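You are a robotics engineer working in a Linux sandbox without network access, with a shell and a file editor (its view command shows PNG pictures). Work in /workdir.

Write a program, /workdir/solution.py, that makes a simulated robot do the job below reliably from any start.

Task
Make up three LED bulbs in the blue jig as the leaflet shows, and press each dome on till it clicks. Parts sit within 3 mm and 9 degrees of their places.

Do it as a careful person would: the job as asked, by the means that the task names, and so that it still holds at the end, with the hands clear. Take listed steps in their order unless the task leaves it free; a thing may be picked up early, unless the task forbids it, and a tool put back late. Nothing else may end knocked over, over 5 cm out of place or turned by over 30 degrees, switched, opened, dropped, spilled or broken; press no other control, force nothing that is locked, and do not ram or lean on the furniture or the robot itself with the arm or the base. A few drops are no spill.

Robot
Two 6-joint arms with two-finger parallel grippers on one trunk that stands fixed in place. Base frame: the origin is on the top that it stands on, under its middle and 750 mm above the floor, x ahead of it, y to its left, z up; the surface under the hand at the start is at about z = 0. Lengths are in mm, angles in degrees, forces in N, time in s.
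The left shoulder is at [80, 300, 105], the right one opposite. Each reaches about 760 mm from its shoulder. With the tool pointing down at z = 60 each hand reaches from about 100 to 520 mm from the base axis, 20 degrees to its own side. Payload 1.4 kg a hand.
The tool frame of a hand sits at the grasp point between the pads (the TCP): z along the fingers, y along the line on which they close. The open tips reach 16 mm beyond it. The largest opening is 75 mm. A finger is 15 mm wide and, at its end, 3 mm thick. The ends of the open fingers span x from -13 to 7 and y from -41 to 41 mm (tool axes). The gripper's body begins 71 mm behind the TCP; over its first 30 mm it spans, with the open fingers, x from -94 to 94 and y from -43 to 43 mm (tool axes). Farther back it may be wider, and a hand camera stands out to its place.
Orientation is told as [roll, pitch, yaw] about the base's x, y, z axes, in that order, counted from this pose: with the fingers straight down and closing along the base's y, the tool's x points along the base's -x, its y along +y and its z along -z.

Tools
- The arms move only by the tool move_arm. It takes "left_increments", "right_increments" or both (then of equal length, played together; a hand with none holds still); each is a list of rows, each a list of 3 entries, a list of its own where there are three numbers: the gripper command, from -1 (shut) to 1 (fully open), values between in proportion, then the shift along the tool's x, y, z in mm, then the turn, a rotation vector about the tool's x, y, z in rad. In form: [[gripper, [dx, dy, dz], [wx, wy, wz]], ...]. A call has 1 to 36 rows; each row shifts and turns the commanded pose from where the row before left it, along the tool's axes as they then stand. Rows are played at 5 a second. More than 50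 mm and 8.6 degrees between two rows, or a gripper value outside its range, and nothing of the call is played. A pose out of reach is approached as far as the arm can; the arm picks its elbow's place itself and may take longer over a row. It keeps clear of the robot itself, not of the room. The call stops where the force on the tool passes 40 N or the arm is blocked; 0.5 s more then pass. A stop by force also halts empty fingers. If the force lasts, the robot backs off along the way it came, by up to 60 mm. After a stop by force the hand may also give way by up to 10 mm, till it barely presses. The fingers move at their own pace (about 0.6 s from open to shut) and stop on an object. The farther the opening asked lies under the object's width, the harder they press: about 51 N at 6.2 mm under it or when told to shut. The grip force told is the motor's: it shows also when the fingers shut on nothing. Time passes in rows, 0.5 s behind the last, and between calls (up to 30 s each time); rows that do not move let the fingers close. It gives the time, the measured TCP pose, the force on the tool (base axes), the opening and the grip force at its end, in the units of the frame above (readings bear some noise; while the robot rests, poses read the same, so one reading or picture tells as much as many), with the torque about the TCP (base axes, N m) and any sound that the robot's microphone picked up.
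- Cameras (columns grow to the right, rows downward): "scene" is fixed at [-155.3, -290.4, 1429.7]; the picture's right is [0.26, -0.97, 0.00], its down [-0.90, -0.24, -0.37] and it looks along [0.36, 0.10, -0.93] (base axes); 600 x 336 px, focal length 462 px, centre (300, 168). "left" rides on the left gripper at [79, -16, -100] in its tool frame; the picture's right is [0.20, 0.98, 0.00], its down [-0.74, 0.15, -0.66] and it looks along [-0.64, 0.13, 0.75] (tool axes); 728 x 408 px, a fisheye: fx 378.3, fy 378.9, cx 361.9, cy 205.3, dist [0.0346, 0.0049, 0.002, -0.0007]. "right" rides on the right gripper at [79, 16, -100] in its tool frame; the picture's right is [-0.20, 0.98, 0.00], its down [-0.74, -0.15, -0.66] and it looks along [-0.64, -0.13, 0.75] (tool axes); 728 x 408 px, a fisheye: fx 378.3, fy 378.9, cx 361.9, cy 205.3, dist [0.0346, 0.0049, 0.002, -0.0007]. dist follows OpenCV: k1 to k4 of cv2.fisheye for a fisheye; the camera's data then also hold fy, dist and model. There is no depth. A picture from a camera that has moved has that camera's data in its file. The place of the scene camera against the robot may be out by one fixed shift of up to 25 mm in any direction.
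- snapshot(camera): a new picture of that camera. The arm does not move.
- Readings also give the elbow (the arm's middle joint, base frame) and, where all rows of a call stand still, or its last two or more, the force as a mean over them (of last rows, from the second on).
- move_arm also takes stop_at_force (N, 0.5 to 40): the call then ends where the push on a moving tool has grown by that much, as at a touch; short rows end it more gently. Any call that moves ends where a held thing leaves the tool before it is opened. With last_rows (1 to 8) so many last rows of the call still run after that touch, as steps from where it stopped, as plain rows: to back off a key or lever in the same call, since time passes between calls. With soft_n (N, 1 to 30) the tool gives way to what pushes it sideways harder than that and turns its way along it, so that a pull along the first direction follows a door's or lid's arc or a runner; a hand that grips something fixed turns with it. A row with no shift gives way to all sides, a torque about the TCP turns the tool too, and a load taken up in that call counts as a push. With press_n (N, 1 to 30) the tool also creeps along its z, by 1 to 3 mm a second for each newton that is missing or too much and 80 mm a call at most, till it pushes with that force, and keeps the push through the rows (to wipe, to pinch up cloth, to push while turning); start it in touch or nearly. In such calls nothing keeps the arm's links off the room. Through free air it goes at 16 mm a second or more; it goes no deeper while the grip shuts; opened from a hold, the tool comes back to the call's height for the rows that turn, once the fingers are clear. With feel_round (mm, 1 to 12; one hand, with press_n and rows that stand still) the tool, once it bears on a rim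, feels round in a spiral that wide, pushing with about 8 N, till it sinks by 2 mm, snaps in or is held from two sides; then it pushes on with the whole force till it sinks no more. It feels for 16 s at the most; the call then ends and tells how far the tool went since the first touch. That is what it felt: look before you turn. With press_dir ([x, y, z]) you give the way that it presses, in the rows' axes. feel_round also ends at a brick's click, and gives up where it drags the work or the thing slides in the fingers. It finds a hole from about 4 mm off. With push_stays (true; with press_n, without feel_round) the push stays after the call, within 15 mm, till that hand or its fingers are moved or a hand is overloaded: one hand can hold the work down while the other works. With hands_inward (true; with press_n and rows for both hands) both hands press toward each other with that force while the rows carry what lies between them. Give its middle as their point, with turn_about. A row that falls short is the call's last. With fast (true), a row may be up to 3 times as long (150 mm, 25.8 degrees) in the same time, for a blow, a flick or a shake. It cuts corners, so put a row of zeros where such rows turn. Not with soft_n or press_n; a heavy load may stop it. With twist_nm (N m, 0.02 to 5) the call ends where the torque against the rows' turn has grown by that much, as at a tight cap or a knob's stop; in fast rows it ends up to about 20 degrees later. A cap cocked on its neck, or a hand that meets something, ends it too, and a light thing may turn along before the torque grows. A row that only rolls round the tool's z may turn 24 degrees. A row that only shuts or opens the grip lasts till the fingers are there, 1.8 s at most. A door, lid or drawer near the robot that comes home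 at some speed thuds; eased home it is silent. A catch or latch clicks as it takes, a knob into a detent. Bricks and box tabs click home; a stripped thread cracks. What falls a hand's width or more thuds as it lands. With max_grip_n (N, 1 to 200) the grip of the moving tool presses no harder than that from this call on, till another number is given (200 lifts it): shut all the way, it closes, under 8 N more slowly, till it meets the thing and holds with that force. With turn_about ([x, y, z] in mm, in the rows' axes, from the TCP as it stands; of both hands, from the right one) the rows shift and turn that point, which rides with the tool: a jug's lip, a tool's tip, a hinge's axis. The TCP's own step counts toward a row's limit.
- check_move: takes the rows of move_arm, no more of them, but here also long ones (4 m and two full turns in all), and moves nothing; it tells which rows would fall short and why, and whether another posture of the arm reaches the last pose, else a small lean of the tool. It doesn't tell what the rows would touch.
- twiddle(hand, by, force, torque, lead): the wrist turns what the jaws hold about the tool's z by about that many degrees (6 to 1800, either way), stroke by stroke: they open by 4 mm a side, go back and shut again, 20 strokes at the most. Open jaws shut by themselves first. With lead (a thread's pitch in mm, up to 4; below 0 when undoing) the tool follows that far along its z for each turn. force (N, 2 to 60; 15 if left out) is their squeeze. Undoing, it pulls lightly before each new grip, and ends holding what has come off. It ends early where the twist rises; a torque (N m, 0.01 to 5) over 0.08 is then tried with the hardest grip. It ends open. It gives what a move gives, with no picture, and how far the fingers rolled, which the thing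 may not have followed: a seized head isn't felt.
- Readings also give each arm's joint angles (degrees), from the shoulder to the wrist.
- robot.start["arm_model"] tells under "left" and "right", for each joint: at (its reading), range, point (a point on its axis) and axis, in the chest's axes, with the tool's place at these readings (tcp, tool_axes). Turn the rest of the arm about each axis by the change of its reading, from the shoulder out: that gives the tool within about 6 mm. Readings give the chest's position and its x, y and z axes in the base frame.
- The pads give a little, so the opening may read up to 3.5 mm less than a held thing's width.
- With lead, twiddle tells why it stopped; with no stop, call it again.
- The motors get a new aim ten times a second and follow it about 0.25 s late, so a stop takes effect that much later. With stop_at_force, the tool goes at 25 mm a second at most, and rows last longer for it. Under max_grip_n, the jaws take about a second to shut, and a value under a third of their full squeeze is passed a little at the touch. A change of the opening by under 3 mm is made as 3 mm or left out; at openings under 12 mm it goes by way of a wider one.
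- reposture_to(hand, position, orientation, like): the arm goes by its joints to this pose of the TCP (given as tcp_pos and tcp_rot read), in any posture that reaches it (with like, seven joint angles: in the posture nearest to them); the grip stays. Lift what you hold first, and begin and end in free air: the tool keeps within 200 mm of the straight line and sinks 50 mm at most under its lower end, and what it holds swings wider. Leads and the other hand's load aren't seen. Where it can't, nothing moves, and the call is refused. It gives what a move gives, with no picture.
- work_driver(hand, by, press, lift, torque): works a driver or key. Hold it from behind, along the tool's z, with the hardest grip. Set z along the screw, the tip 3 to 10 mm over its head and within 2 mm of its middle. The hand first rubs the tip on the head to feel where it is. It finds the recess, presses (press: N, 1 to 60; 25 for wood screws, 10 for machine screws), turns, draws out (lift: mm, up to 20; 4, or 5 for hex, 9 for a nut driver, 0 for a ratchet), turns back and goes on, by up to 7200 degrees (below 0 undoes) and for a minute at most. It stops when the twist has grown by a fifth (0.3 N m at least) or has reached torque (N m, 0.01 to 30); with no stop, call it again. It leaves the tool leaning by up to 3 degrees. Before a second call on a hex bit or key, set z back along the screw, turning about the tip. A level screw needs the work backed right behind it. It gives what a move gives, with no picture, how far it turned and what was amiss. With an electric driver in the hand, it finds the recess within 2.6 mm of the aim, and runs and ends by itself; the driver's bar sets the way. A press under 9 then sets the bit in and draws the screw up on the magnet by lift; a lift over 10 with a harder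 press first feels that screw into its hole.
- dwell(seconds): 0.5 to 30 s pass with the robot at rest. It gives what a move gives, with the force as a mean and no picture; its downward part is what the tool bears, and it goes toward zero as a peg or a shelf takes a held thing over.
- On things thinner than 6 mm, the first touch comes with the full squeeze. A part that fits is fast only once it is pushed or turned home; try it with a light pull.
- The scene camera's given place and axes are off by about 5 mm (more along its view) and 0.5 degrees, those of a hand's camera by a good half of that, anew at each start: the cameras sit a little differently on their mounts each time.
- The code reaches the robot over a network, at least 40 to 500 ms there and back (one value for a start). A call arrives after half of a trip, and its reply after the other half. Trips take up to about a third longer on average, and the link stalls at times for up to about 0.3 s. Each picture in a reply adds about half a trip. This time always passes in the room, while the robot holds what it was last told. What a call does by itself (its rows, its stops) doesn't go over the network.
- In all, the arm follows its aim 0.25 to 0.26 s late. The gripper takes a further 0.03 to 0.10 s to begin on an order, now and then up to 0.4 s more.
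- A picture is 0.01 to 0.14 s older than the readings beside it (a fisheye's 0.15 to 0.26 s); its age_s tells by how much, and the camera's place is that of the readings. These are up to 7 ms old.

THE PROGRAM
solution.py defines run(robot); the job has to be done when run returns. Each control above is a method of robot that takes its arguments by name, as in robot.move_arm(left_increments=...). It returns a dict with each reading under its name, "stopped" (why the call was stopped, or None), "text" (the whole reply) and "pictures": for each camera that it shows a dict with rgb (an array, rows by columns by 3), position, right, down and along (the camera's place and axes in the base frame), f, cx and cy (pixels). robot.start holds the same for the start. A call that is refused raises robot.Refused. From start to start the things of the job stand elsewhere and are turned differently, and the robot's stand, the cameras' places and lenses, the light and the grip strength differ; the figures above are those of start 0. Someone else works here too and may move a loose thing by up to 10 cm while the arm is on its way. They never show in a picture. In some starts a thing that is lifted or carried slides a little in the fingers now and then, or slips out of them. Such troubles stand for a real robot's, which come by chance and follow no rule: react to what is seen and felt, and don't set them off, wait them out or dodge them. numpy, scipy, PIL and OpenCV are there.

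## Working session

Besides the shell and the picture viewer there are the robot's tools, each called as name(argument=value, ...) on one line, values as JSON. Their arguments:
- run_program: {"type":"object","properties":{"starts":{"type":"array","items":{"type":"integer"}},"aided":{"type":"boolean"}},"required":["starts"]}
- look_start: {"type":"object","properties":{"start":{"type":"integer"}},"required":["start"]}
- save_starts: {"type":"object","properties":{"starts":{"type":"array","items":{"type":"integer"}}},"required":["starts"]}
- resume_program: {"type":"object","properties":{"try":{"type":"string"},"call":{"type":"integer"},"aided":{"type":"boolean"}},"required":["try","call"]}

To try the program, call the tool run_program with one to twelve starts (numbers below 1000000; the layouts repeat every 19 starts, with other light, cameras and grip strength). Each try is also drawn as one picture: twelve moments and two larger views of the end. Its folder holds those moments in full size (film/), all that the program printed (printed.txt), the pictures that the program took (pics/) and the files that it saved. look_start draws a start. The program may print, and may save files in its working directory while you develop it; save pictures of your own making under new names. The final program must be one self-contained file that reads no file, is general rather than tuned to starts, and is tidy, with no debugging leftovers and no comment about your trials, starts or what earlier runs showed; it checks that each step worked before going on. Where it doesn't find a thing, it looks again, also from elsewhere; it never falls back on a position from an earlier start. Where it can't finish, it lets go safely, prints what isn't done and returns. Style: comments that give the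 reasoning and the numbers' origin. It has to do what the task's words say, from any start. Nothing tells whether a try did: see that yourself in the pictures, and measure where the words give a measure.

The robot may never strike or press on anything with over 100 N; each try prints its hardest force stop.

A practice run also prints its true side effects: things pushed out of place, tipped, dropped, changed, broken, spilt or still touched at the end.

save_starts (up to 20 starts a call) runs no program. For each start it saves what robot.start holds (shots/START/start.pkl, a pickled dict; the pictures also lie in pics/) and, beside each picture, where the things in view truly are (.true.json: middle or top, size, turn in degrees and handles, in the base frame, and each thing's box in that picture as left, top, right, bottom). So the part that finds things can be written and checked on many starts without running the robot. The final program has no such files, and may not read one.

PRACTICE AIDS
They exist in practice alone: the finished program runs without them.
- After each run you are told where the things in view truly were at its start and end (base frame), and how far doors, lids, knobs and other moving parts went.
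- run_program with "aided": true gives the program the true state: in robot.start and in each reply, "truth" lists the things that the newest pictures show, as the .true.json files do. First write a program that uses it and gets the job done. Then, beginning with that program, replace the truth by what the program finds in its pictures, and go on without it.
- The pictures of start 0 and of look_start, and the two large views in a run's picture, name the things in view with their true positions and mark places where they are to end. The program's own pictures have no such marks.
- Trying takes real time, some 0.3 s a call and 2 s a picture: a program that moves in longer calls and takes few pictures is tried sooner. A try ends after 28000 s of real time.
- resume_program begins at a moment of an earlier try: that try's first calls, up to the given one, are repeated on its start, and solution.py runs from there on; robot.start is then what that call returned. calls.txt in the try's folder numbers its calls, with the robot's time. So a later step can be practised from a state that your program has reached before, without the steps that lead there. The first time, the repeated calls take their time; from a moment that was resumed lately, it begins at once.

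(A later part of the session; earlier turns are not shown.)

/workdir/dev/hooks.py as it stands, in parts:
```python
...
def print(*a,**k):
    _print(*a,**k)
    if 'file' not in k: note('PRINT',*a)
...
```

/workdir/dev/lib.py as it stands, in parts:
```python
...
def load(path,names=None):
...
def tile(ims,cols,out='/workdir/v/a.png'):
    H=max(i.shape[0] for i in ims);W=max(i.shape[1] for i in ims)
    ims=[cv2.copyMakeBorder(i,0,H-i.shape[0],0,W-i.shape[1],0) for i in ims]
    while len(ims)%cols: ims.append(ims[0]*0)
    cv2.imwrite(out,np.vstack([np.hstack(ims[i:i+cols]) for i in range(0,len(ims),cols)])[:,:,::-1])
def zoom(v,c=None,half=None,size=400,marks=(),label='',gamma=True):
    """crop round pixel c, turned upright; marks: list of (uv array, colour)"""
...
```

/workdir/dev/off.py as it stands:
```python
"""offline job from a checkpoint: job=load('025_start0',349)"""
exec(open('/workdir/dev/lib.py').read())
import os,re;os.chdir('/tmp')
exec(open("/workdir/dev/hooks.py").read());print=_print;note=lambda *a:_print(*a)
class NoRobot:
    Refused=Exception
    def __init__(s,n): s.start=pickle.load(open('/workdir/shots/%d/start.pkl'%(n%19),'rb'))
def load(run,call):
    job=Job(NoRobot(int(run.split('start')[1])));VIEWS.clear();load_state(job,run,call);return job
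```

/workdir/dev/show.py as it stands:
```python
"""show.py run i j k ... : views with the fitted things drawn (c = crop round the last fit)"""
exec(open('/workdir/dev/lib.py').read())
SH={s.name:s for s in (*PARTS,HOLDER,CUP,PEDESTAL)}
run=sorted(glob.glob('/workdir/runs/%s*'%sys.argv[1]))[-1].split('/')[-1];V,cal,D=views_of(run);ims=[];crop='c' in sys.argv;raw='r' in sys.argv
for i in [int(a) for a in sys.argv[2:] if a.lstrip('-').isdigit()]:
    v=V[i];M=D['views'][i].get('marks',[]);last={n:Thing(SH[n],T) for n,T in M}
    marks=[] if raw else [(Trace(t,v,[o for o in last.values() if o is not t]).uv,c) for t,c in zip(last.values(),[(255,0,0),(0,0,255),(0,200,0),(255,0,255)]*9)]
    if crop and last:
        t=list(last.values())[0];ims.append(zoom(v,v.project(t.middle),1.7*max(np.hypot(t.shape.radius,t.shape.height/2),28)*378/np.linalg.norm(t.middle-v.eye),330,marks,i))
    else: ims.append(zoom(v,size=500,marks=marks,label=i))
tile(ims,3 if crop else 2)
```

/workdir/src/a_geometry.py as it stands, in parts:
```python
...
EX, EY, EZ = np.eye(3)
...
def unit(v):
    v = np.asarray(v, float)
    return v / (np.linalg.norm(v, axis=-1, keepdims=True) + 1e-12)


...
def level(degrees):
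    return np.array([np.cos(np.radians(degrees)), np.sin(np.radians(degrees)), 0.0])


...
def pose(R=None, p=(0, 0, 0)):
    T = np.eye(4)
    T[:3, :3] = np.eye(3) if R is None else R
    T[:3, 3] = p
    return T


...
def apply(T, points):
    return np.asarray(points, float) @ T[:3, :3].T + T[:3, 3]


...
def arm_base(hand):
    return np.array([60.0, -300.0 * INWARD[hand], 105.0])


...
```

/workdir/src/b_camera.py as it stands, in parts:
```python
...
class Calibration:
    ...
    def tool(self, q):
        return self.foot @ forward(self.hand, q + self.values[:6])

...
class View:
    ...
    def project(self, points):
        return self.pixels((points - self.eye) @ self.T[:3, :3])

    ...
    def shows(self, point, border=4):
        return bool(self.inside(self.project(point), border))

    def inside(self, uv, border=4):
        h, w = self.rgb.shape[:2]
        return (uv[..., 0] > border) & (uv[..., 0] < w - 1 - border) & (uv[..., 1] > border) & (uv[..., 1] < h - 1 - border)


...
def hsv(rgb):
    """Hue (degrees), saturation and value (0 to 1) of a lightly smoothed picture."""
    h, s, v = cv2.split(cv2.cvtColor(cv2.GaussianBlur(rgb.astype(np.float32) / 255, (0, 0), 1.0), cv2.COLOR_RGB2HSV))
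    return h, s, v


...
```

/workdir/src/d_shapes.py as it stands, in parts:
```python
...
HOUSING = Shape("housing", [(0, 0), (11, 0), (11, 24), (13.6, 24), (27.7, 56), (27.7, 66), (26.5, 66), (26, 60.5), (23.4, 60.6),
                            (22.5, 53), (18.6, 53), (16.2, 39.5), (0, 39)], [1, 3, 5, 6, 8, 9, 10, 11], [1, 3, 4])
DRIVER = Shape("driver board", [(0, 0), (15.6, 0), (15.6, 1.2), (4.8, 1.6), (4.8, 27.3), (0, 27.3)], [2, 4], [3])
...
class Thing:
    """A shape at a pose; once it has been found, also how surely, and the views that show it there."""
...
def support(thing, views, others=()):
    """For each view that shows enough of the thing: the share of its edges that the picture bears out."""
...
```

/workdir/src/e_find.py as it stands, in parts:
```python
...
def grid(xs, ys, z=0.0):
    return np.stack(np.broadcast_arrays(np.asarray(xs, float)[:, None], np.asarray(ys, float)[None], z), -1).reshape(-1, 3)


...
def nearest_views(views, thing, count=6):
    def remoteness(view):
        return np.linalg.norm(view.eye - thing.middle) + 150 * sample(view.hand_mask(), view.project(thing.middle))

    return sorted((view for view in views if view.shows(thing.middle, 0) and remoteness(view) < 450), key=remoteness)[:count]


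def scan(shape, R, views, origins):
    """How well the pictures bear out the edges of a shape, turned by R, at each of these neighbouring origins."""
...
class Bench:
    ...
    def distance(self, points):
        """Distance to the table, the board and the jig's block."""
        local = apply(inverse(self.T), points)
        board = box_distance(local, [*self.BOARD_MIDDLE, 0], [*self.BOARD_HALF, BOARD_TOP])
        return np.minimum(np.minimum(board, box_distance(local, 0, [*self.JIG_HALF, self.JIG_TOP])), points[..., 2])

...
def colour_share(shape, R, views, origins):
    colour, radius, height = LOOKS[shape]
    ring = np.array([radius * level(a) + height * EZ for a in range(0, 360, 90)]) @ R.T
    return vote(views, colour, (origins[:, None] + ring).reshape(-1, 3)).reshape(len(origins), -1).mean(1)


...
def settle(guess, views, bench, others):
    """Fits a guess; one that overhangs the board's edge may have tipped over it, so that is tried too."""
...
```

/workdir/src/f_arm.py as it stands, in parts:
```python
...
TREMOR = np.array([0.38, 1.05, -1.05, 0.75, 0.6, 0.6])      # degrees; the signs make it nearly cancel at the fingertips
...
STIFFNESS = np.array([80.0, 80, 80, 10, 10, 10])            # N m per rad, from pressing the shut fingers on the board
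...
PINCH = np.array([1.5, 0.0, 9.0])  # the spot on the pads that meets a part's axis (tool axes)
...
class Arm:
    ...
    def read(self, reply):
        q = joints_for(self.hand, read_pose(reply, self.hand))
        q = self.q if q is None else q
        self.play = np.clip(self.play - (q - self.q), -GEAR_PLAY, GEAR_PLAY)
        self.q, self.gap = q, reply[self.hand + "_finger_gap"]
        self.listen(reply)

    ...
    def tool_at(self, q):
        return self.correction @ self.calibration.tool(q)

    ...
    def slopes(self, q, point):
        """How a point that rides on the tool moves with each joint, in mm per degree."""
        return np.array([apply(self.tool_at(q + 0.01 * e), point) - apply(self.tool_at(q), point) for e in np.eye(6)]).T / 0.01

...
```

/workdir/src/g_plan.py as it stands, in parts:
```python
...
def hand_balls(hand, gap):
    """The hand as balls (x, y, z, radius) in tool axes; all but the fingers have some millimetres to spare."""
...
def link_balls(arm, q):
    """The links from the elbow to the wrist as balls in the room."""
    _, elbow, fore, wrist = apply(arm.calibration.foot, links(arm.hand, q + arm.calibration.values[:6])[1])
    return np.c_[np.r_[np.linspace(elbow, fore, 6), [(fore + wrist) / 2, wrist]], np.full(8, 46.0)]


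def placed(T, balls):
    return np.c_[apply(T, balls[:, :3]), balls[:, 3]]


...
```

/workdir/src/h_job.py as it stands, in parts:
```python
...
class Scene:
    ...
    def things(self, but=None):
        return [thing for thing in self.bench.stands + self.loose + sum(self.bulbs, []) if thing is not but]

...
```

```bash
cd /workdir; cat dev/lib.py | head -30; ls runs | tr '\n' ' '; cat runs/028_start1/printed.txt | head -20; sed -n '36,42p' runs/028_start1/calls.txt | cut -c1-200; python3 - <<'E'
import pickle,numpy as np
L=pickle.load(open('/workdir/runs/006_start1/log.pkl','rb'))
for i,v in enumerate(L):
    print(i,v['name'],[(t['centre'],t.get('tilt')) for t in v['truth'] or [] if 'housing' in t['name'] and t['centre'][0]<300 and t['centre'][1]>0], np.round(v['read'].get('left_tcp_pos')) if isinstance(v['read'],dict) else '')
E
```

```text
import glob,pickle,sys,time
for _f in sorted(glob.glob('/workdir/src/*.py')): exec(compile(open(_f).read(),_f,'exec'))
note=lambda *a:print(*a);checkpoint=lambda j:None
np.set_printoptions(precision=2,suppress=True,linewidth=200)
PLAY=np.array([.15,.02,.03,.04,.04,.04])
def load(path,names=None):
    import re,os
    L=pickle.load(open(path,'rb'));st=pickle.load(open('/workdir/shots/%d/start.pkl'%int(re.search(r'start(\d+)',path).group(1)),'rb'))
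    cal={h:Calibration(h,st) for h in HANDS};V=[];prev={}
    for e in L:
        h=e['cam'];q=(joints_for(h,read_pose(e['read'],h))+joints_for(h,camera_pose(e['pic'])@inverse(cal[h].given_mount)))/2
        q0,p0=prev.get(h,(q,0));p=np.clip(p0-(q-q0),-PLAY,PLAY);prev[h]=(q,p)
        if names and e['name'] not in names: continue
        v=View(e['pic'],cal[h],q+p,e['read'][h+'_finger_gap']);v.name=e['name'];v.truth=e['truth'];V.append(v)
    return V,cal
def loadcal(run,names=None):
    V,cal=load(f'/workdir/runs/{run}/log.pkl');c,N=pickle.load(open(f'/workdir/runs/{run}/cal.pkl','rb'))
    for h in HANDS: cal[h].set(c[h])
    for v,n in zip(V,N): v.nudge=n;v.place()
    return [v for v in V if not names or v.name in names],cal
def alltruth(V):
    out={}
    for v in V:
        for t in v.truth or []: out[(t['name'],tuple(t['centre']))]=t
    return list(out.values())
def mosaic(V,z=12,f=lambda v:v.rgb,res=1.):
    xs,ys=np.meshgrid(np.arange(600,100,-res),np.arange(560,-720,-res),indexing='ij');G=np.stack([xs,ys,0*xs+z],-1);S=[]
    for v in V:
        uv=v.project(G);im=sample(f(v).astype(np.float32),uv);ok=v.inside(uv)&(np.linalg.norm(G-v.eye,axis=-1)<400)&(sample(v.rgb,uv).max(-1)>70);im[~ok]=np.nan;S.append(im)
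    import warnings;warnings.simplefilter('ignore')
002_start1 003_start0 004_start0 005_start0 006_start1 006_start13 006_start16 006_start17 006_start2 006_start5 006_start6 006_start8 007_start0 008_start0 009_start0 010_start0 011_start0 012_start0 013_start0 014_start0 015_start0 016_start0 017_start0 018_start0 019_start0 020_start0 021_start0 022_start0 023_start0 024_start0 025_start0 026_start0 027_start0 028_start1 028_start19 Setback: the housing is not where it was
Setback: the lamp plate did not go in
Setback: the lamp plate did not go in
Setback: the dome did not go in
36 74.3 s move_arm
37 74.6 s snapshot
38 80.6 s move_arm
39 81.0 s snapshot
40 86.0 s move_arm
41 86.3 s snapshot
42 89.0 s move_arm
0 survey [([234.0, 149.0, 45.0], 0)] [398. 295. 113.]
1 survey [([234.0, 149.0, 45.0], 0)] [398. 295. 113.]
2 survey [([234.0, 149.0, 45.0], 0)] [398. 295. 113.]
3 survey [([234.0, 149.0, 45.0], 0)] [398. 295. 113.]
4 survey [([234.0, 149.0, 45.0], 0)] [398. 295. 113.]
5 survey [([234.0, 149.0, 45.0], 0)] [398. 295. 113.]
6 survey [([234.0, 149.0, 45.0], 0)] [398. 295. 113.]
7 survey [([234.0, 149.0, 45.0], 0)] [398. 295. 113.]
8 survey [([234.0, 149.0, 45.0], 0)] [398. 295. 113.]
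9 survey [([234.0, 149.0, 45.0], 0)] [398. 295. 113.]
10 survey [([234.0, 149.0, 45.0], 0)] [398. 295. 113.]
11 survey [([234.0, 149.0, 45.0], 0)] [398. 295. 113.]
12 survey [([234.0, 149.0, 45.0], 0)] [398. 295. 113.]
13 survey [([234.0, 149.0, 45.0], 0)] [398. 295. 113.]
14 survey [([234.0, 149.0, 45.0], 0)] [398. 295. 113.]
15 grip [([234.0, 149.0, 45.0], 0)] [398. 295. 113.]
16 grip [([234.0, 149.0, 45.0], 0)] [398. 295. 113.]
17 grip [([234.0, 149.0, 45.0], 0)] [398. 295. 113.]
18 grip [([234.0, 149.0, 45.0], 0)] [398. 295. 113.]
19 survey [([234.0, 149.0, 45.0], 0)] [350. 376. 148.]
20 survey [([234.0, 149.0, 45.0], 0)] [388. 460. 166.]
21 survey [([234.0, 149.0, 45.0], 0)] [385. 454. 164.]
22 survey [([234.0, 149.0, 45.0], 0)] [359. 453. 159.]
23 survey [([234.0, 149.0, 45.0], 0)] [344. 328. 166.]
24 survey [([234.0, 149.0, 45.0], 0)] [372. 342. 170.]
25 survey [([234.0, 149.0, 45.0], 0)] [418. 172. 185.]
26 survey [([234.0, 149.0, 45.0], 0)] [278. 205. 165.]
27 survey [([234.0, 149.0, 45.0], 0)] [242. 153. 161.]
28 survey [([234.0, 149.0, 45.0], 0)] [157. 149. 147.]
29 survey [([234.0, 149.0, 45.0], 0)] [118.  57. 157.]
30 survey [([234.0, 149.0, 45.0], 0)] [246.  -1. 198.]
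31 survey [([234.0, 149.0, 45.0], 0)] [271.  29. 171.]
32 survey [([234.0, 149.0, 45.0], 0)] [315. 102. 190.]
33 survey [([234.0, 149.0, 45.0], 0)] [380. 136. 247.]
34 grip [([234.0, 149.0, 45.0], 0)] [369. 200. 210.]
35 grip [([234.0, 149.0, 45.0], 0)] [369. 200. 210.]
36 grip [([234.0, 149.0, 45.0], 0)] [369. 200. 210.]
37 grip [([234.0, 149.0, 45.0], 0)] [369. 200. 210.]
```

```bash
cd /workdir; cat > /tmp/t1.py <<'E'
exec(open('/workdir/dev/off.py').read())
job=load('028_start1',52);sc=job.scene;arm=sc.arms[0]
h=Thing(HOUSING,pose(p=[227.5,148,12]))
for i in range(14,24):
    qa,qb=VIEWS[i].q,VIEWS[i+1].q
    low=[];gap=[]
    for q in np.linspace(qa,qb,30):
        b=np.r_[placed(arm.calibration.tool(q),hand_balls('left',75)),link_balls(arm,q)]
        low.append((b[:,2]-b[:,3]).min());gap.append((h.distance(b[:,:3])-b[:,3]).min())
    print(i,qa.round(),qb.round(),round(min(low)),round(min(gap)))
E
python3 /tmp/t1.py
```

```text
14 [ 0.  3. 94. 75. 90.  0.] [ -4. -16. 114.  81.  90.   1.] 128 67
15 [ -4. -16. 114.  81.  90.   1.] [ 13. -17. 114.  82.  90. -67.] 128 67
16 [ 13. -17. 114.  82.  90. -67.] [ 12.  -1. 103.  70.  81. -48.] 116 65
17 [ 12.  -1. 103.  70.  81. -48.] [ 19. -14. 113.  81.  89.  94.] 116 52
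18 [ 19. -14. 113.  81.  89.  94.] [ 48.  -6. 106.  78.  90.  20.] 127 34
19 [ 48.  -6. 106.  78.  90.  20.] [52. 14. 81. 77. 90.  4.] 127 34
20 [52. 14. 81. 77. 90.  4.] [39. 16. 76. 73. 94. 18.] 137 34
21 [39. 16. 76. 73. 94. 18.] [ 31.  19.  77.  77. 102.  70.] 125 34
22 [ 31.  19.  77.  77. 102.  70.] [ 34.  -9. 112.  54. 100.  23.] 109 34
23 [ 34.  -9. 112.  54. 100.  23.] [  6.   9.  87.  79. 101.  70.] 109 34
```

```bash
cd /workdir; cat > /tmp/t1.py <<'E'
exec(open('/workdir/dev/off.py').read())
job=load('028_start1',52);sc=job.scene
for i in (101,109,112,115,129,82):
    v=VIEWS[i] if i<len(VIEWS) else None
D=pickle.load(open('/workdir/runs/028_start1/views.pkl','rb'))
for i in (101,109,112,115,129,85):
    d=D['views'][i];arm=sc.arms[d['hand']=='right'];q=d['q'];p=PINCH+[0,0,9]
    S=arm.slopes(q,p);J=np.degrees(S)/1000;C=J@np.diag(1/STIFFNESS)@J.T*1000
    out=unit((apply(arm.tool_at(q),p)-arm_base(arm.hand))*[1,1,0]);R=np.c_[out,np.cross(EZ,out),EZ]
    print(i,q.round(),'\n',(R.T@C@R).round(2))
    # tremor at tip
    print('tremor',R.T@S@TREMOR)
E
python3 /tmp/t1.py; python3 dev/show.py 028_start1 89 90 91 92 93 94
```

```text
101 [ 43.  -6. 106.  59.  85.   3.] 
 [[ 7.38 -0.06  2.06]
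 [-0.06  4.66 -0.02]
 [ 2.06 -0.02  2.26]]
tremor [ 1.42  0.44 -0.13]
109 [ 26.  -9. 108.  70.  86.   2.] 
 [[ 7.61 -0.05  0.78]
 [-0.05  4.27 -0.04]
 [ 0.78 -0.04  1.36]]
tremor [1.32 0.07 0.75]
112 [53.  9. 89. 60. 83. -1.] 
 [[ 7.36 -0.08  2.02]
 [-0.08  5.24 -0.  ]
 [ 2.02 -0.    2.8 ]]
tremor [ 1.36  0.88 -1.48]
115 [ 45.  -5. 104.  62.  95.  34.] 
 [[ 7.49  0.23  1.92]
 [ 0.23  4.64 -0.14]
 [ 1.92 -0.14  2.18]]
tremor [ 1.69  0.4  -0.02]
129 [53.  9. 88. 61. 83. -1.] 
 [[ 7.29 -0.08  2.03]
 [-0.08  5.25  0.  ]
 [ 2.03  0.    2.85]]
tremor [ 1.37  0.88 -1.49]
85 [ 59.  20.  78.  54.  74. -26.] 
 [[ 6.82  0.52  2.73]
 [ 0.52  6.   -0.27]
 [ 2.73 -0.27  4.22]]
tremor [ 1.08 -1.3  -2.97]Traceback (most recent call last):
  File "/workdir/dev/show.py", line 6, in <module>
    v=V[i];M=D['views'][i].get('marks',[]);last={n:Thing(SH[n],T) for n,T in M}
      ~^^^
IndexError: list index out of range
```

View /workdir/v/a.png

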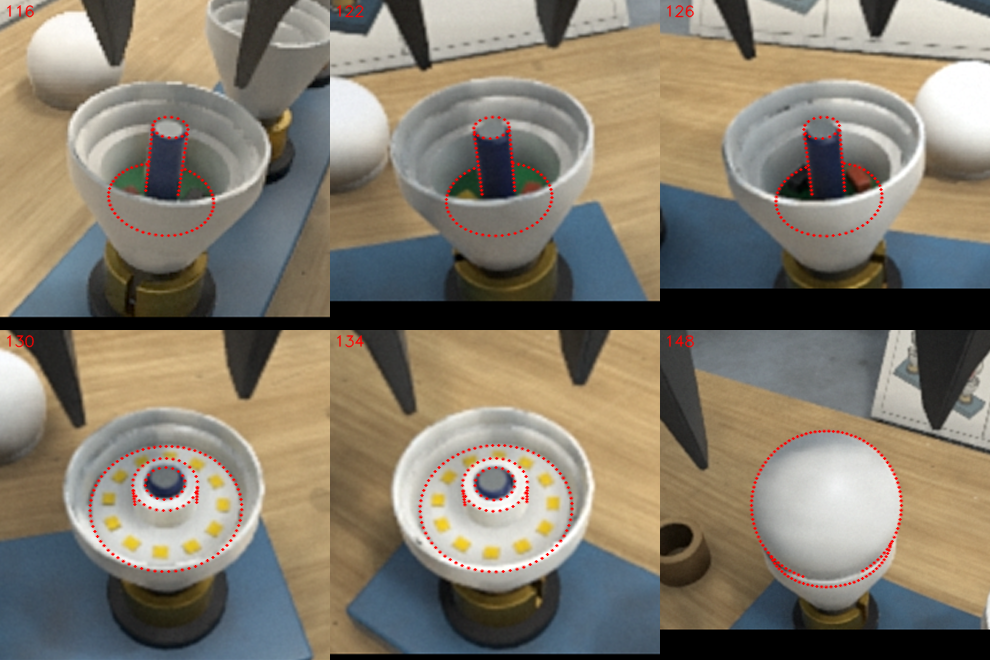

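```bash
cd /workdir; sed -i "s#run=sorted(glob.glob('/workdir/runs/%s\*'%sys.argv\[1\]))\[-1\]#run=sorted(glob.glob('/workdir/runs/%s*'%sys.argv[1]))[0]#" dev/show.py; python3 dev/show.py 028_start1 89 90 91 92 93 94; awk '/PLAN lamp/{p=1} p' runs/028_start19/log.txt | grep -v '    reach\|press' | cut -c1-150 | head -90
```

```text
[193 v47] PLAN lamp plate right 1.27 lean 10 h 9.3 [ 270.82 -558.37   26.2 ] 1.55 -> [ 293.48 -294.09   93.  ] 0.0
[195 v48] take lamp plate right 10 [ 270.82 -558.37   26.2 ] 1.55 [ 0.04 -0.12 -0.22  1.09  0.49 -0.01] 0.78
[199 v48] gap 16.8 18.0 [-0.25  0.78 -0.18  0.18  0.14  0.19]
[202 v49] held [-0.33  0.14 -0.49  0.07 -2.01 -0.01] [0.82 0.74 0.75 0.74 0.48 0.3  0.46 0.18 0.19 0.2 ]
[202 v49]   nest [0.3  0.08] [0.77]
[204 v49]   push 0.0 [-1.01 -0.28 12.99  0.06  0.14  0.04]
[205 v49]   push 0.0 [-0.53 -0.63  4.98 -0.03  0.13  0.12]
[206 v49]   push 0.0 [-0.56 -0.03  0.07  0.06 -0.16  0.04]
[210 v50] inspect lamp plate 0.65 1.85 0.16
[210 v50] CHECKPOINT 210 cpu 41 sim None
[210 v50] PLAN lamp plate right 1.29 lean 10 h 9.3 [ 274.55 -483.63   25.77] 1.17 -> [ 298.05 -199.1    93.  ] 0.0
[212 v51] take lamp plate right 10 [ 274.55 -483.63   25.77] 1.17 [-0.32  0.03  0.37  0.43  0.91 -0.01] 0.72
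[216 v51] gap 17.2 18.0 [-0.23 -0.71  0.66  0.16  0.04 -0.16]
[219 v52] held [ 0.41  0.01  0.23 -0.14  2.98  0.03] [0.81 0.75 0.54 0.75 0.75 0.75 0.76 0.17 0.19 0.18]
[219 v52]   nest [ 0.07 -0.1 ] [0.71]
[221 v52]   push 0.0 [-0.17  0.12 12.03  0.18  0.14 -0.15]
[222 v52]   push 0.0 [-0.03  0.01  6.06 -0.02 -0.09 -0.01]
[223 v52]   push 0.0 [ 1.15  1.02  0.05  0.13 -0.35  0.08]
[224 v52]   push 0.0 [ 1.08  1.29 -0.8   0.34 -0.69  0.08]
[228 v53] inspect lamp plate 0.59 1.67 0.42
[228 v53] CHECKPOINT 228 cpu 42 sim None
[228 v53] PLAN lamp plate right 1.76 lean 10 h 9.3 [ 278.11 -408.55   25.8 ] 1.7 -> [ 302.46 -104.14   93.  ] 0.0
[230 v54] take lamp plate right 10 [ 278.11 -408.55   25.8 ] 1.7 [-0.59  0.36  0.28  0.81  0.92 -0.  ] 0.74
[234 v54] gap 16.0 18.0 [ 0.54  0.3   1.    0.04 -0.1   0.06]
[237 v55] held [ 2.11  0.06  3.51 -0.08  1.38  0.01] [0.23 0.39 0.2  0.39 0.68 0.67 0.7  0.67 0.67 0.67]
[237 v55]   nest [0.66 0.07] [0.66]
[239 v55]   push 0.0 [ 0.25  0.36 10.02 -0.06 -0.25  0.07]
[240 v55]   push 0.0 [ 2.74  2.83  6.46  0.65 -0.81 -0.01]
[241 v55]   push 0.0 [ 2.81  2.83  5.35  0.94 -1.22 -0.03]
[242 v55]   push 1.5 [ 2.97  1.48  4.04  0.82 -1.35  0.03]
[243 v55]   push 2.5 [ 2.96  1.38  4.04  0.83 -1.34  0.13]
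[244 v55]   push 4.0 [ 2.6   1.05  3.73  0.75 -1.42  0.01]
[246 v56] held [-0.51  0.01 -0.49  0.09 -3.46 -0.02] [0.87 0.79 0.79 0.79 0.79 0.78 0.43 0.18 0.22 0.21]
[246 v56]   nest [-0.61 -0.14] [0.63]
[248 v56]   push 0.0 [ 0.09 -0.34 13.7   0.07 -0.04 -0.07]
[249 v56]   push 0.0 [ 1.41  0.66  7.29  0.09 -0.31  0.2 ]
[250 v56]   push 0.0 [ 4.23  2.32  4.86  0.73 -1.08 -0.02]
[251 v56]   push 1.5 [ 3.93  1.43  4.21  0.75 -1.21  0.06]
[252 v56]   push 2.5 [ 3.78  1.13  4.06  0.75 -1.35  0.05]
[253 v56]   push 4.0 [ 2.9   1.38  3.99  0.67 -1.29  0.05]
[255 v57] held [-0.74 -0.01  0.07  0.18 -3.04 -0.02] [0.88 0.78 0.77 0.79 0.77 0.77 0.55 0.22 0.19 0.19]
[255 v57]   nest [ 0.02 -0.05] [0.69]
[257 v57]   push 0.0 [ 1.29 -0.02 12.87 -0.02 -0.05 -0.1 ]
[258 v57]   push 0.0 [ 2.88  0.41  6.04  0.21 -0.25  0.  ]
[259 v57]   push 0.0 [ 3.98  1.21  3.83  0.73 -1.01  0.08]
[260 v57]   push 1.5 [ 3.34  0.55  3.53  0.79 -1.23 -0.03]
[261 v57]   push 2.5 [ 2.87  0.2   3.72  0.66 -1.08  0.17]
[262 v57]   push 4.0 [ 2.18 -0.25  3.75  0.52 -1.08  0.16]
[263 v57] PRINT Setback: the lamp plate did not go in
[266 v58] held [-1.7  -0.13  0.96  0.28 -6.08  0.01] [0.77 0.81 0.81 0.82 0.6  0.81 0.5  0.28 0.25 0.18]
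[272 v59] spot lamp plate [ 278.2  -408.37   25.58] [ 278. -409.   26.] t0 0.75 [ 270. -400.   29.] t154 0.61
[276 v61] confirm lamp plate 0.83 [ 278.41 -408.68   25.94] 0.61
[276 v61] PLAN lamp plate right 3.3 lean 10 h 9.3 [ 278.41 -408.68   25.94] 0.61 -> [ 302.46 -104.14   93.  ] 0.0
[278 v62] take lamp plate right 10 [ 278.41 -408.68   25.94] 0.61 [ 0.32  0.13 -0.35 -0.03  0.21  0.  ] 0.73
[283 v62] gap 16.8 18.0 [ 0.02 -0.08  0.23 -0.03  0.06  0.23]
[286 v63] held [ 0.56  0.09 -0.12 -0.21  0.19  0.04] [0.8  0.73 0.72 0.74 0.73 0.72 0.74 0.18 0.29 0.37]
[286 v63]   nest [ 0.19 -0.18] [0.69]
[288 v63]   push 0.0 [-1.08 -0.62 11.48 -0.28  0.08 -0.17]
[289 v63]   push 0.0 [ 3.1   2.51  6.29  0.28 -0.8   0.03]
[290 v63]   push 0.0 [ 2.62  3.53  4.05  0.98 -1.12  0.07]
[291 v63]   push 1.5 [ 1.51  3.47  3.88  1.29 -1.13  0.13]
[292 v63]   push 2.5 [-0.19 -0.24 -0.04  0.26 -0.27  0.13]
[296 v64] inspect lamp plate 0.58 0.59 0.69
[296 v64] CHECKPOINT 296 cpu 46 sim None
[296 v64] PLAN dome right 1.03 lean 20 h 16.0 [ 328.35 -639.67   36.64] 2.77 -> [ 293.48 -294.09  100.  ] 0.0
[298 v65] take dome right 20 [ 328.35 -639.67   36.64] 2.77 [ 0.03 -0.32 -0.86 -0.58  0.44 -0.03] 0.65
[302 v65] gap 55.0 56.4 [ 0.12  0.05 -0.56  0.02  0.02  0.09]
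[305 v66] held [-0.44  0.14  0.62 -0.03  0.08  0.01] [0.71 0.65 0.51 0.64 0.26 0.29 0.64 0.27 0.16 0.28]
[305 v66]   nest [0.21 0.04] [0.7]
[307 v66]   push 0.0 [ 0.26  0.18  4.42 -0.01 -0.18 -0.06]
[308 v66]   push 0.0 [ 1.66  1.24  0.29  0.12 -1.17  0.28]
[314 v66] KEY heard snap
[319 v67] inspect dome 0.64 0.43 0.52
[319 v67] CHECKPOINT 319 cpu 47 sim None
[319 v67] PLAN dome right 1.24 lean 20 h 16.0 [ 402.46 -556.56   36.36] 2.49 -> [ 298.05 -199.1   100.  ] 0.0
[321 v68] take dome right 20 [ 402.46 -556.56   36.36] 2.49 [ 0.14  0.43 -0.35  0.02 -0.07  0.  ] 0.69
[325 v68] gap 55.4 56.4 [ 0.89  0.31  0.75  0.06 -0.04  0.2 ]
[328 v69] held [-1.04  0.23  0.49 -0.04  0.04  0.02] [0.72 0.67 0.45 0.67 0.17 0.28 0.19 0.17 0.07 0.16]
[328 v69]   nest [ 0.3  -0.39] [0.65]
[330 v69]   push 0.0 [ 0.67  0.    4.44 -0.1  -0.32  0.18]
[331 v69]   push 0.0 [ 1.44  0.86  0.59  0.31 -0.65  0.05]
[337 v69] KEY heard snap
[342 v70] inspect dome 0.74 1.16 1.51
[342 v70] CHECKPOINT 342 cpu 48 sim None
[342 v70] PLAN dome right 4.85 lean 20 h 16.0 [ 412.43 -234.8    35.87] 2.17 -> [ 302.46 -104.14  100.  ] 0.0
[344 v71] take dome right 20 [ 412.43 -234.8    35.87] 2.17 [ 0.07 -0.2  -0.33  0.3  -0.13  0.01] 0.65
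[348 v71] gap 55.8 56.4 [ 1.17  0.01  0.48  0.09 -0.2  -0.15]
[351 v72] held [-0.47  0.21  0.02 -0.06  0.08  0.02] [0.73 0.71 0.41 0.71 0.28 0.33 0.24 0.15 0.17 0.19]
[351 v72]   nest [0.73 0.28] [0.66]
[353 v72]   push 0.0 [ 0.35  0.31  5.81  0.01 -0.18 -0.03]
```

View /workdir/v/a.png

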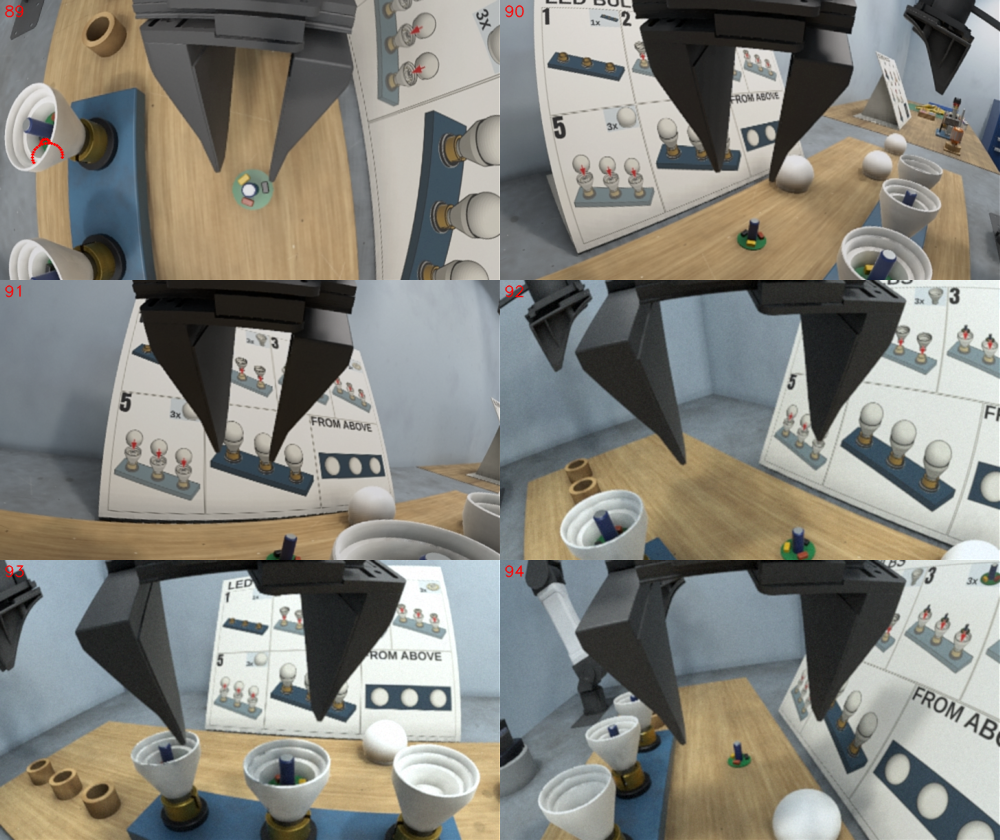

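```bash
cd /workdir; cat src/b_camera.py | sed -n '1,175p'; cat > /tmp/t1.py <<'E'
exec(open('/workdir/dev/off.py').read())
def why(shape,views,sc,p,R=np.eye(3)):
    t=Thing(shape,pose(R,p))
    print('colour',colour_share(shape,R,views,np.array([p])),[(v.index,round(float(colour_share(shape,R,[v],np.array([p]))[0]),2)) for v in views if v.shows(t.middle,0)])
    print('near',[v.index for v in nearest_views(views,t)],'scan',scan(shape,R,views,np.array([p])),scan(shape,R,views,p+grid(range(-6,7,2),range(-6,7,2))).max())
    s,t=settle(t,views,sc.bench,sc.things());print(s,t.middle,t.tilt,np.array(support(t,nearest_views(views,t),sc.things())))
job=load('028_start1',52);sc=job.scene
why(DRIVER,sc.views,sc,np.array([148,270,12.]))
job=load('028_start1',340);sc=job.scene
for a,b in ((89,90),(89,91),(89,93),(89,95)): why(DRIVER,VIEWS[a:b],sc,np.array([383.7,-40.3,12.]))
E
python3 /tmp/t1.py
```

```text
# ----------------------------------------------------------------- cameras

BOARD_TOP = 12.0


# A finger in slices, from the tip back: z, the x of its two edges, and its thickness (tool axes, mm).
FINGER = np.array([[13.5, -3, 6.5, 2], [-8, -23, 8.5, 5], [-30, -45, 14, 10], [-42, -62, 17, 13], [-56, -92, 21, 17], [-68, -92, 21, 17]])


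def finger_blocks(gap):
    """The fingers and their carriages as convex blocks of corners, in tool axes."""
    slices = [[[x, side * (gap / 2 + t), z] for x in (x0, x1) for t in (0, thick)] for side in (1, -1) for z, x0, x1, thick in FINGER]
    blocks = [np.array(slices[k] + slices[k + 1]) for k in range(len(slices) - 1) if k != len(FINGER) - 1]
    return blocks + [np.array([[x, y, z] for x in (-94, 0) for y in (-45, 45) for z in (-57, -80)])]


class Calibration:
    """How one arm truly stands against its readings: joint offsets, the foot's pose and the camera's seat."""

    # What is expected before any picture, and how far off that may be (degrees and mm, in the order of `values`).
    # The spreads are those stated for the robot; the feet lean back by most of a degree, as measured on the board.
    EXPECTED = np.array([0, 0.4, 0.5, 0, 0, 0, 0, 0, -2, 0, -0.85, 0, 0, 0, 0, 0, 0, 0])
    SPREAD = np.array([1.5, 0.7, 0.7, 3, 3, 3, 1, 1.5, 2, 0.2, 0.4, 0.01, 2, 2, 4, 0.25, 0.25, 0.25])

    def __init__(self, hand, start):
        self.hand = hand
        self.given_mount = inverse(read_pose(start, hand)) @ camera_pose(start["pictures"][hand])
        self.set(self.EXPECTED.copy())

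    def set(self, values):
        self.values = values
        self.foot = nudged(pose(p=arm_base(self.hand)), values[6:12]) @ pose(p=-arm_base(self.hand))
        self.mount = self.given_mount @ nudged(pose(), values[12:])

    def tool(self, q):
        return self.foot @ forward(self.hand, q + self.values[:6])

    def joints(self, T):
        q = joints_for(self.hand, inverse(self.foot) @ T)
        return None if q is None else q - self.values[:6]


def camera_pose(picture):
    u, _, vt = np.linalg.svd(np.array([picture["right"], picture["down"], picture["along"]], float).T)
    return pose(u @ vt, picture["position"])


class View:
    """A hand camera's picture with its fisheye model, placed by the arm's calibration and a nudge of its own."""

    def __init__(self, picture, calibration, q, gap):
        self.rgb = np.asarray(picture["rgb"], np.uint8)
        self.hand, self.calibration, self.q, self.gap = calibration.hand, calibration, q, gap
        self.focal = np.array([picture["f"], picture["fy"]], float)
        self.centre = np.array([picture["cx"], picture["cy"]], float)
        self.dist = np.asarray(picture["dist"], float)
        self.nudge = np.zeros(6)
        self._steepness, self._edge_map, self._masks = None, None, {}
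        self.place()

    def place(self):
        self.T = nudged(self.calibration.tool(self.q) @ self.calibration.mount, self.nudge)
        self.eye, self._hand = self.T[:3, 3], None

    def _stretch(self, t):
        k, t2 = self.dist, t * t
        return 1 + t2 * (k[0] + t2 * (k[1] + t2 * (k[2] + t2 * k[3])))

    def pixels(self, local):
        r = np.hypot(local[..., 0], local[..., 1]) + 1e-9
        t = np.minimum(np.arctan2(r, local[..., 2]), 1.5)
        return local[..., :2] * (t * self._stretch(t) / r)[..., None] * self.focal + self.centre

    def project(self, points):
        return self.pixels((points - self.eye) @ self.T[:3, :3])

    def local_rays(self, uv):
        m = (np.asarray(uv, float) - self.centre) / self.focal
        t = d = np.hypot(m[..., 0], m[..., 1]) + 1e-12
        for _ in range(6):
            t = d / self._stretch(t)
        return np.concatenate([m * (np.sin(t) / d)[..., None], np.cos(t)[..., None]], -1)

    def rays(self, uv):
        return self.local_rays(uv) @ self.T[:3, :3].T

    def on_plane(self, uv, z):
        d = self.rays(uv)
        return self.eye + d * ((z - self.eye[2]) / np.minimum(d[..., 2], -1e-3))[..., None]

    def hand_mask(self):
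        if self._hand is None:
            self._hand = np.zeros(self.rgb.shape[:2], np.uint8)
            for block in finger_blocks(self.gap):
                edges = np.linspace(block[:, None], block[None], 6).reshape(-1, 3)
                outline = cv2.convexHull(self.pixels(apply(inverse(self.calibration.mount), edges)).astype(np.int32))
                cv2.fillConvexPoly(self._hand, outline, 1)
            self._hand = cv2.dilate(self._hand, cv2.getStructuringElement(cv2.MORPH_ELLIPSE, (13, 13)))
        return self._hand

    def mask(self, colour):
        if colour not in self._masks:
            self._masks[colour] = colour(self.rgb).astype(np.uint8)
        return self._masks[colour]

    def steepness(self):
        """Per pixel: the two terms that give the squared colour slope in any direction, and the brightness around."""
        if self._steepness is None:
            rgb = cv2.GaussianBlur(self.rgb.astype(np.float32), (0, 0), 0.7)
            # Hue counts for more than brightness, which shadows change too.
            tones = rgb @ np.float32([[0.33, 1.0, 0.5], [0.34, 0.0, -1.0], [0.33, -1.0, 0.5]])
            x, y = cv2.Sobel(tones, -1, 1, 0, scale=1 / 8), cv2.Sobel(tones, -1, 0, 1, scale=1 / 8)
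            self._steepness = np.dstack([(x * x - y * y).sum(-1), (2 * x * y).sum(-1), cv2.blur(tones[..., 0], (7, 7))])
        return self._steepness

    def edge_map(self):
        """For eight directions across an edge: whether there is such an edge within four pixels, from 0 to 255."""
        if self._edge_map is None:
            a, b, light = cv2.split(self.steepness())
            layers = []
            for t in np.arange(8) * np.pi / 4:
                contrast = np.sqrt(np.maximum(a * np.cos(t) + b * np.sin(t) - 0.6 * np.hypot(a, b), 0) / 0.4)
                layer = np.clip(255 * (contrast / (0.05 * (40 + light)) - 0.4), 0, 255).astype(np.uint8)
                layers.append(cv2.dilate(layer, cv2.getStructuringElement(cv2.MORPH_ELLIPSE, (7, 7))))
            self._edge_map = np.array(layers)
        return self._edge_map

    def shows(self, point, border=4):
        return bool(self.inside(self.project(point), border))

    def inside(self, uv, border=4):
        h, w = self.rgb.shape[:2]
        return (uv[..., 0] > border) & (uv[..., 0] < w - 1 - border) & (uv[..., 1] > border) & (uv[..., 1] < h - 1 - border)


def sample(image, uv):
    """Bilinear values of an image at pixel places of any shape; zero outside."""
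    flat = np.asarray(uv, np.float32).reshape(-1, 2)
    count = len(flat)
    flat = np.vstack([flat, np.zeros((-count % 512 + 512, 2), np.float32)]).reshape(-1, 512, 2)
    values = cv2.remap(image, flat, None, cv2.INTER_LINEAR)
    return values.reshape((-1,) + image.shape[2:])[:count].reshape(uv.shape[:-1] + image.shape[2:])


def hsv(rgb):
    """Hue (degrees), saturation and value (0 to 1) of a lightly smoothed picture."""
    h, s, v = cv2.split(cv2.cvtColor(cv2.GaussianBlur(rgb.astype(np.float32) / 255, (0, 0), 1.0), cv2.COLOR_RGB2HSV))
    return h, s, v


def wood_mask(rgb):
    h, s, v = hsv(rgb)
    return (h > 15) & (h < 58) & (s > 0.24) & (v > 0.15)


def blue_mask(rgb):
    h, s, v = hsv(rgb)
    return (h > 190) & (h < 230) & (s > 0.24) & (v > 0.12)


def green_mask(rgb):
    h, s, v = hsv(rgb)
    return (h > 100) & (h < 175) & (s > 0.3) & (v > 0.08)


def yellow_mask(rgb):
    h, s, v = hsv(rgb)
    return (h > 35) & (h < 70) & (s > 0.3) & (v > 0.2)


def pale_mask(rgb):
    h, s, v = hsv(rgb)
    return (s < 0.27) & (v > 0.25)


colour [0.29] [(2, 0.0), (6, 0.0), (9, 0.0), (16, 0.0), (18, 0.5), (24, 0.0)]
near [16, 18, 24, 9] scan [0.91] 0.911123077538125
0.4807487833799804 [147.6  268.95  25.55] 1.0505801574603946 [0.72 0.81 0.78 0.88]
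colour [0.] [(89, 0.0)]
near [89] scan [0.83] 0.8270676691729324
0.0 [383.24 -39.48  24.72] 2.231590739496986 [0.98]
colour [0.25] [(89, 0.0), (90, 0.5)]
near [89, 90] scan [0.9] 0.8966778793628889
0.5202191703091614 [383.21 -39.49  26.22] 2.487167027507981 [0.95 0.84]
colour [0.21] [(89, 0.0), (90, 0.5), (91, 0.0), (92, 0.0)]
near [89, 91, 92, 90] scan [0.94] 0.938592797064172
0.40942315957000114 [383.63 -40.39  25.8 ] 1.2584464109920903 [0.85 0.74 0.84 0.84]
colour [0.28] [(89, 0.0), (90, 0.5), (91, 0.0), (92, 0.0), (93, 0.0), (94, 0.75)]
near [89, 91, 92, 90, 93, 94] scan [0.94] 0.938592797064172
0.5812347477279955 [383.67 -40.46  25.59] 1.534270955745075 [0.93 0.74 0.89 0.8  0.92]
```

```bash
cd /workdir; cat > /tmp/t1.py <<'E'
exec(open('/workdir/dev/off.py').read())
ims=[]
def one(v,p):
    t=Thing(DRIVER,pose(p=p));h,s,val=hsv(v.rgb)
    ring=v.project(apply(t.T,[13.5*level(a)+1.4*EZ for a in range(0,360,45)]));post=v.project(apply(t.T,[[0,0,12],[0,0,20]]))
    f=lambda uv:' '.join('%3d/%.2f/%.2f'%(h[int(y+.5),int(x+.5)],s[int(y+.5),int(x+.5)],val[int(y+.5),int(x+.5)]) for x,y in uv if v.inside(np.array([x,y]),0))
    print(v.index,f(ring),'|',f(post))
    ims.append(zoom(v,v.project(t.middle),30*378/np.linalg.norm(t.middle-v.eye),200,[],v.index))
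job=load('028_start1',340);sc=job.scene
for i in (2,6,9,16,18,24,47,48): one(VIEWS[i],np.array([147.7,269,12.]))
for i in range(89,97): one(VIEWS[i],np.array([383.7,-40.3,12.]))
tile(ims,4)
E
python3 /tmp/t1.py
```

```text
2  74/0.34/0.44  88/0.37/0.35 211/0.42/0.21  82/0.21/0.29 125/0.16/0.35 140/0.26/0.32 105/0.28/0.36  61/0.31/0.47 | 232/0.27/0.28 229/0.41/0.29
6  97/0.38/0.42  97/0.44/0.38 218/0.12/0.19  46/0.22/0.30 116/0.14/0.36 141/0.31/0.34  91/0.33/0.40  86/0.36/0.37 | 226/0.49/0.27 226/0.52/0.28
9 130/0.50/0.38  85/0.47/0.36 226/0.57/0.24  18/0.47/0.41 110/0.25/0.32 141/0.57/0.31 121/0.42/0.34 124/0.44/0.31 | 227/0.54/0.26 227/0.53/0.28
16 123/0.15/0.43 123/0.21/0.30 133/0.30/0.22 142/0.29/0.35  44/0.23/0.29 224/0.14/0.31 184/0.14/0.30 127/0.14/0.26 | 220/0.44/0.11 226/0.09/0.51
18 138/0.63/0.26 124/0.53/0.24  44/0.67/0.30 218/0.52/0.21  29/0.51/0.32 141/0.65/0.29 138/0.65/0.27 136/0.59/0.24 | 226/0.60/0.19 226/0.49/0.24
24 125/0.54/0.27  47/0.77/0.51 232/0.33/0.15 | 230/0.53/0.19 231/0.47/0.22
47 141/0.57/0.33 110/0.43/0.30 224/0.62/0.20  16/0.50/0.37 140/0.48/0.30 145/0.61/0.30 138/0.60/0.28 139/0.57/0.27 | 224/0.63/0.22 225/0.59/0.23
48 141/0.61/0.30  99/0.42/0.29 221/0.72/0.20  11/0.51/0.40 147/0.49/0.29 143/0.60/0.29 137/0.62/0.25 135/0.56/0.25 | 225/0.60/0.22 226/0.59/0.22
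89 131/0.22/0.52 131/0.17/0.53 129/0.18/0.49  60/0.40/0.53 133/0.26/0.55  56/0.19/0.49 129/0.19/0.61 132/0.22/0.61 | 249/0.01/0.86 254/0.01/0.86
90  71/0.18/0.17 134/0.54/0.34 133/0.54/0.29 125/0.47/0.32 134/0.52/0.40 135/0.53/0.39  12/0.63/0.51 276/0.15/0.12 | 274/0.15/0.12 264/0.21/0.13
91  51/0.02/0.11 136/0.56/0.35 253/0.27/0.14 | 263/0.21/0.12 266/0.23/0.13
92 144/0.13/0.20 227/0.51/0.24  48/0.73/0.76 120/0.47/0.39 141/0.64/0.47 139/0.58/0.43 139/0.62/0.49 | 223/0.57/0.25 228/0.50/0.30
93 185/0.07/0.50 180/0.05/0.61 168/0.06/0.61 173/0.05/0.71 172/0.04/0.52 200/0.03/0.39 225/0.47/0.20 220/0.31/0.38 | 174/0.07/0.57 172/0.04/0.70
94 117/0.40/0.38  64/0.18/0.22 227/0.58/0.24  68/0.58/0.42 134/0.57/0.44 120/0.42/0.36 132/0.53/0.34 134/0.55/0.38 | 229/0.55/0.25 231/0.51/0.29
95 214/0.22/0.21  65/0.18/0.17  60/0.58/0.37 121/0.53/0.31 142/0.65/0.35 133/0.56/0.31 133/0.54/0.35 142/0.61/0.30 | 229/0.51/0.20 224/0.43/0.24
96 107/0.18/0.13 136/0.54/0.32 135/0.53/0.29 129/0.50/0.34 137/0.56/0.41 135/0.54/0.42  11/0.63/0.50 255/0.17/0.13 | 264/0.16/0.12 258/0.17/0.13
```

View /workdir/v/a.png

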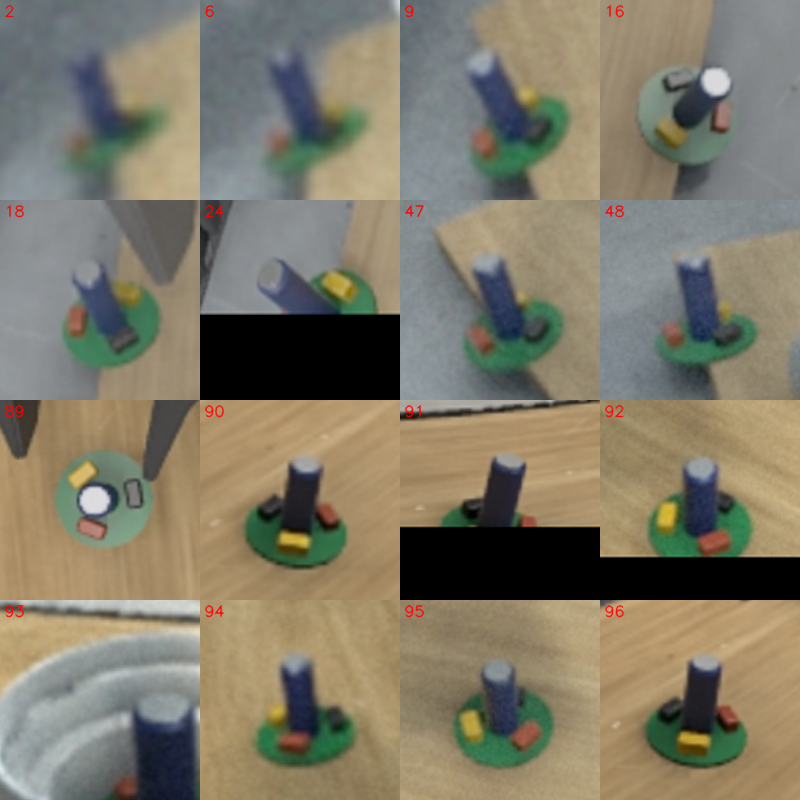

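```bash
cd /workdir; ls -t dev | tr '\n' ' '; sed -n '30,80p' dev/lib.py | cut -c1-220; grep -l "search(" dev/*.py
```

```text
show.py hooks.py t17.py t16.py t15.py off.py t14.py e8.py t13.py e7.py t12.py e6.py plot.py e5.py lib.py build.sh t11.py t10.py e4.py e3.py e2.py fake.py t9.py prof.py e1.py t2.py t8.py t7.py t5.py t4.py t6.py t3.py t1.py cover.py errfit.py ba2.py ba.py cam.py crop.py base1.py kin.py kin0.py mont.py base0.py     import warnings;warnings.simplefilter('ignore')
    return np.nan_to_num(np.nanmedian(S,0)).astype(np.uint8)
def views_of(run):
    D=pickle.load(open(f'/workdir/runs/{run}/views.pkl','rb'));cal={}
    for h,(x,m) in D['cal'].items():
        c=cal[h]=Calibration.__new__(Calibration);c.hand=h;c.given_mount=m;c.set(x)
    V=[]
    for i,d in enumerate(D['views']):
        v=View(dict(rgb=d['rgb'] if d['rgb'].ndim==3 else cv2.imdecode(d['rgb'],1),f=d['focal'][0],fy=d['focal'][1],cx=d['centre'][0],cy=d['centre'][1],dist=d['dist']),cal[d['hand']],d['q'],d['gap']);v.nudge=d['nudge'];v
    return V,cal,D
def tile(ims,cols,out='/workdir/v/a.png'):
    H=max(i.shape[0] for i in ims);W=max(i.shape[1] for i in ims)
    ims=[cv2.copyMakeBorder(i,0,H-i.shape[0],0,W-i.shape[1],0) for i in ims]
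    while len(ims)%cols: ims.append(ims[0]*0)
    cv2.imwrite(out,np.vstack([np.hstack(ims[i:i+cols]) for i in range(0,len(ims),cols)])[:,:,::-1])
def zoom(v,c=None,half=None,size=400,marks=(),label='',gamma=True):
    """crop round pixel c, turned upright; marks: list of (uv array, colour)"""
    if c is None: k=size/728;M=np.array([[-k,0,727*k],[0,-k,407*k]]);sz=(size,int(408*k))
    else: k=size/(2*half);M=np.array([[-k,0,size/2+k*c[0]],[0,-k,size/2+k*c[1]]]);sz=(size,size)
    im=cv2.warpAffine(v.rgb if k>=1 else cv2.GaussianBlur(v.rgb,(0,0),.4/k),M,sz,flags=cv2.INTER_CUBIC)
    if gamma: g=np.log(0.5)/np.log(max(np.mean(im[im>0]) if im.any() else 99,5)/255);im=(255*(im/255.)**min(g,1)).astype(np.uint8)
    for uv,col in marks:
        for p in np.reshape(uv,(-1,2))@M[:,:2].T+M[:,2]:
            if np.isfinite(p).all() and abs(p).max()<5000: cv2.circle(im,tuple(np.round(p*16).astype(int).tolist()),14,col,-1,cv2.LINE_AA,4)
    cv2.putText(im,str(label),(4,16),0,.5,(255,0,0),1,cv2.LINE_AA);return im
dev/lib.py
dev/t9.py
```

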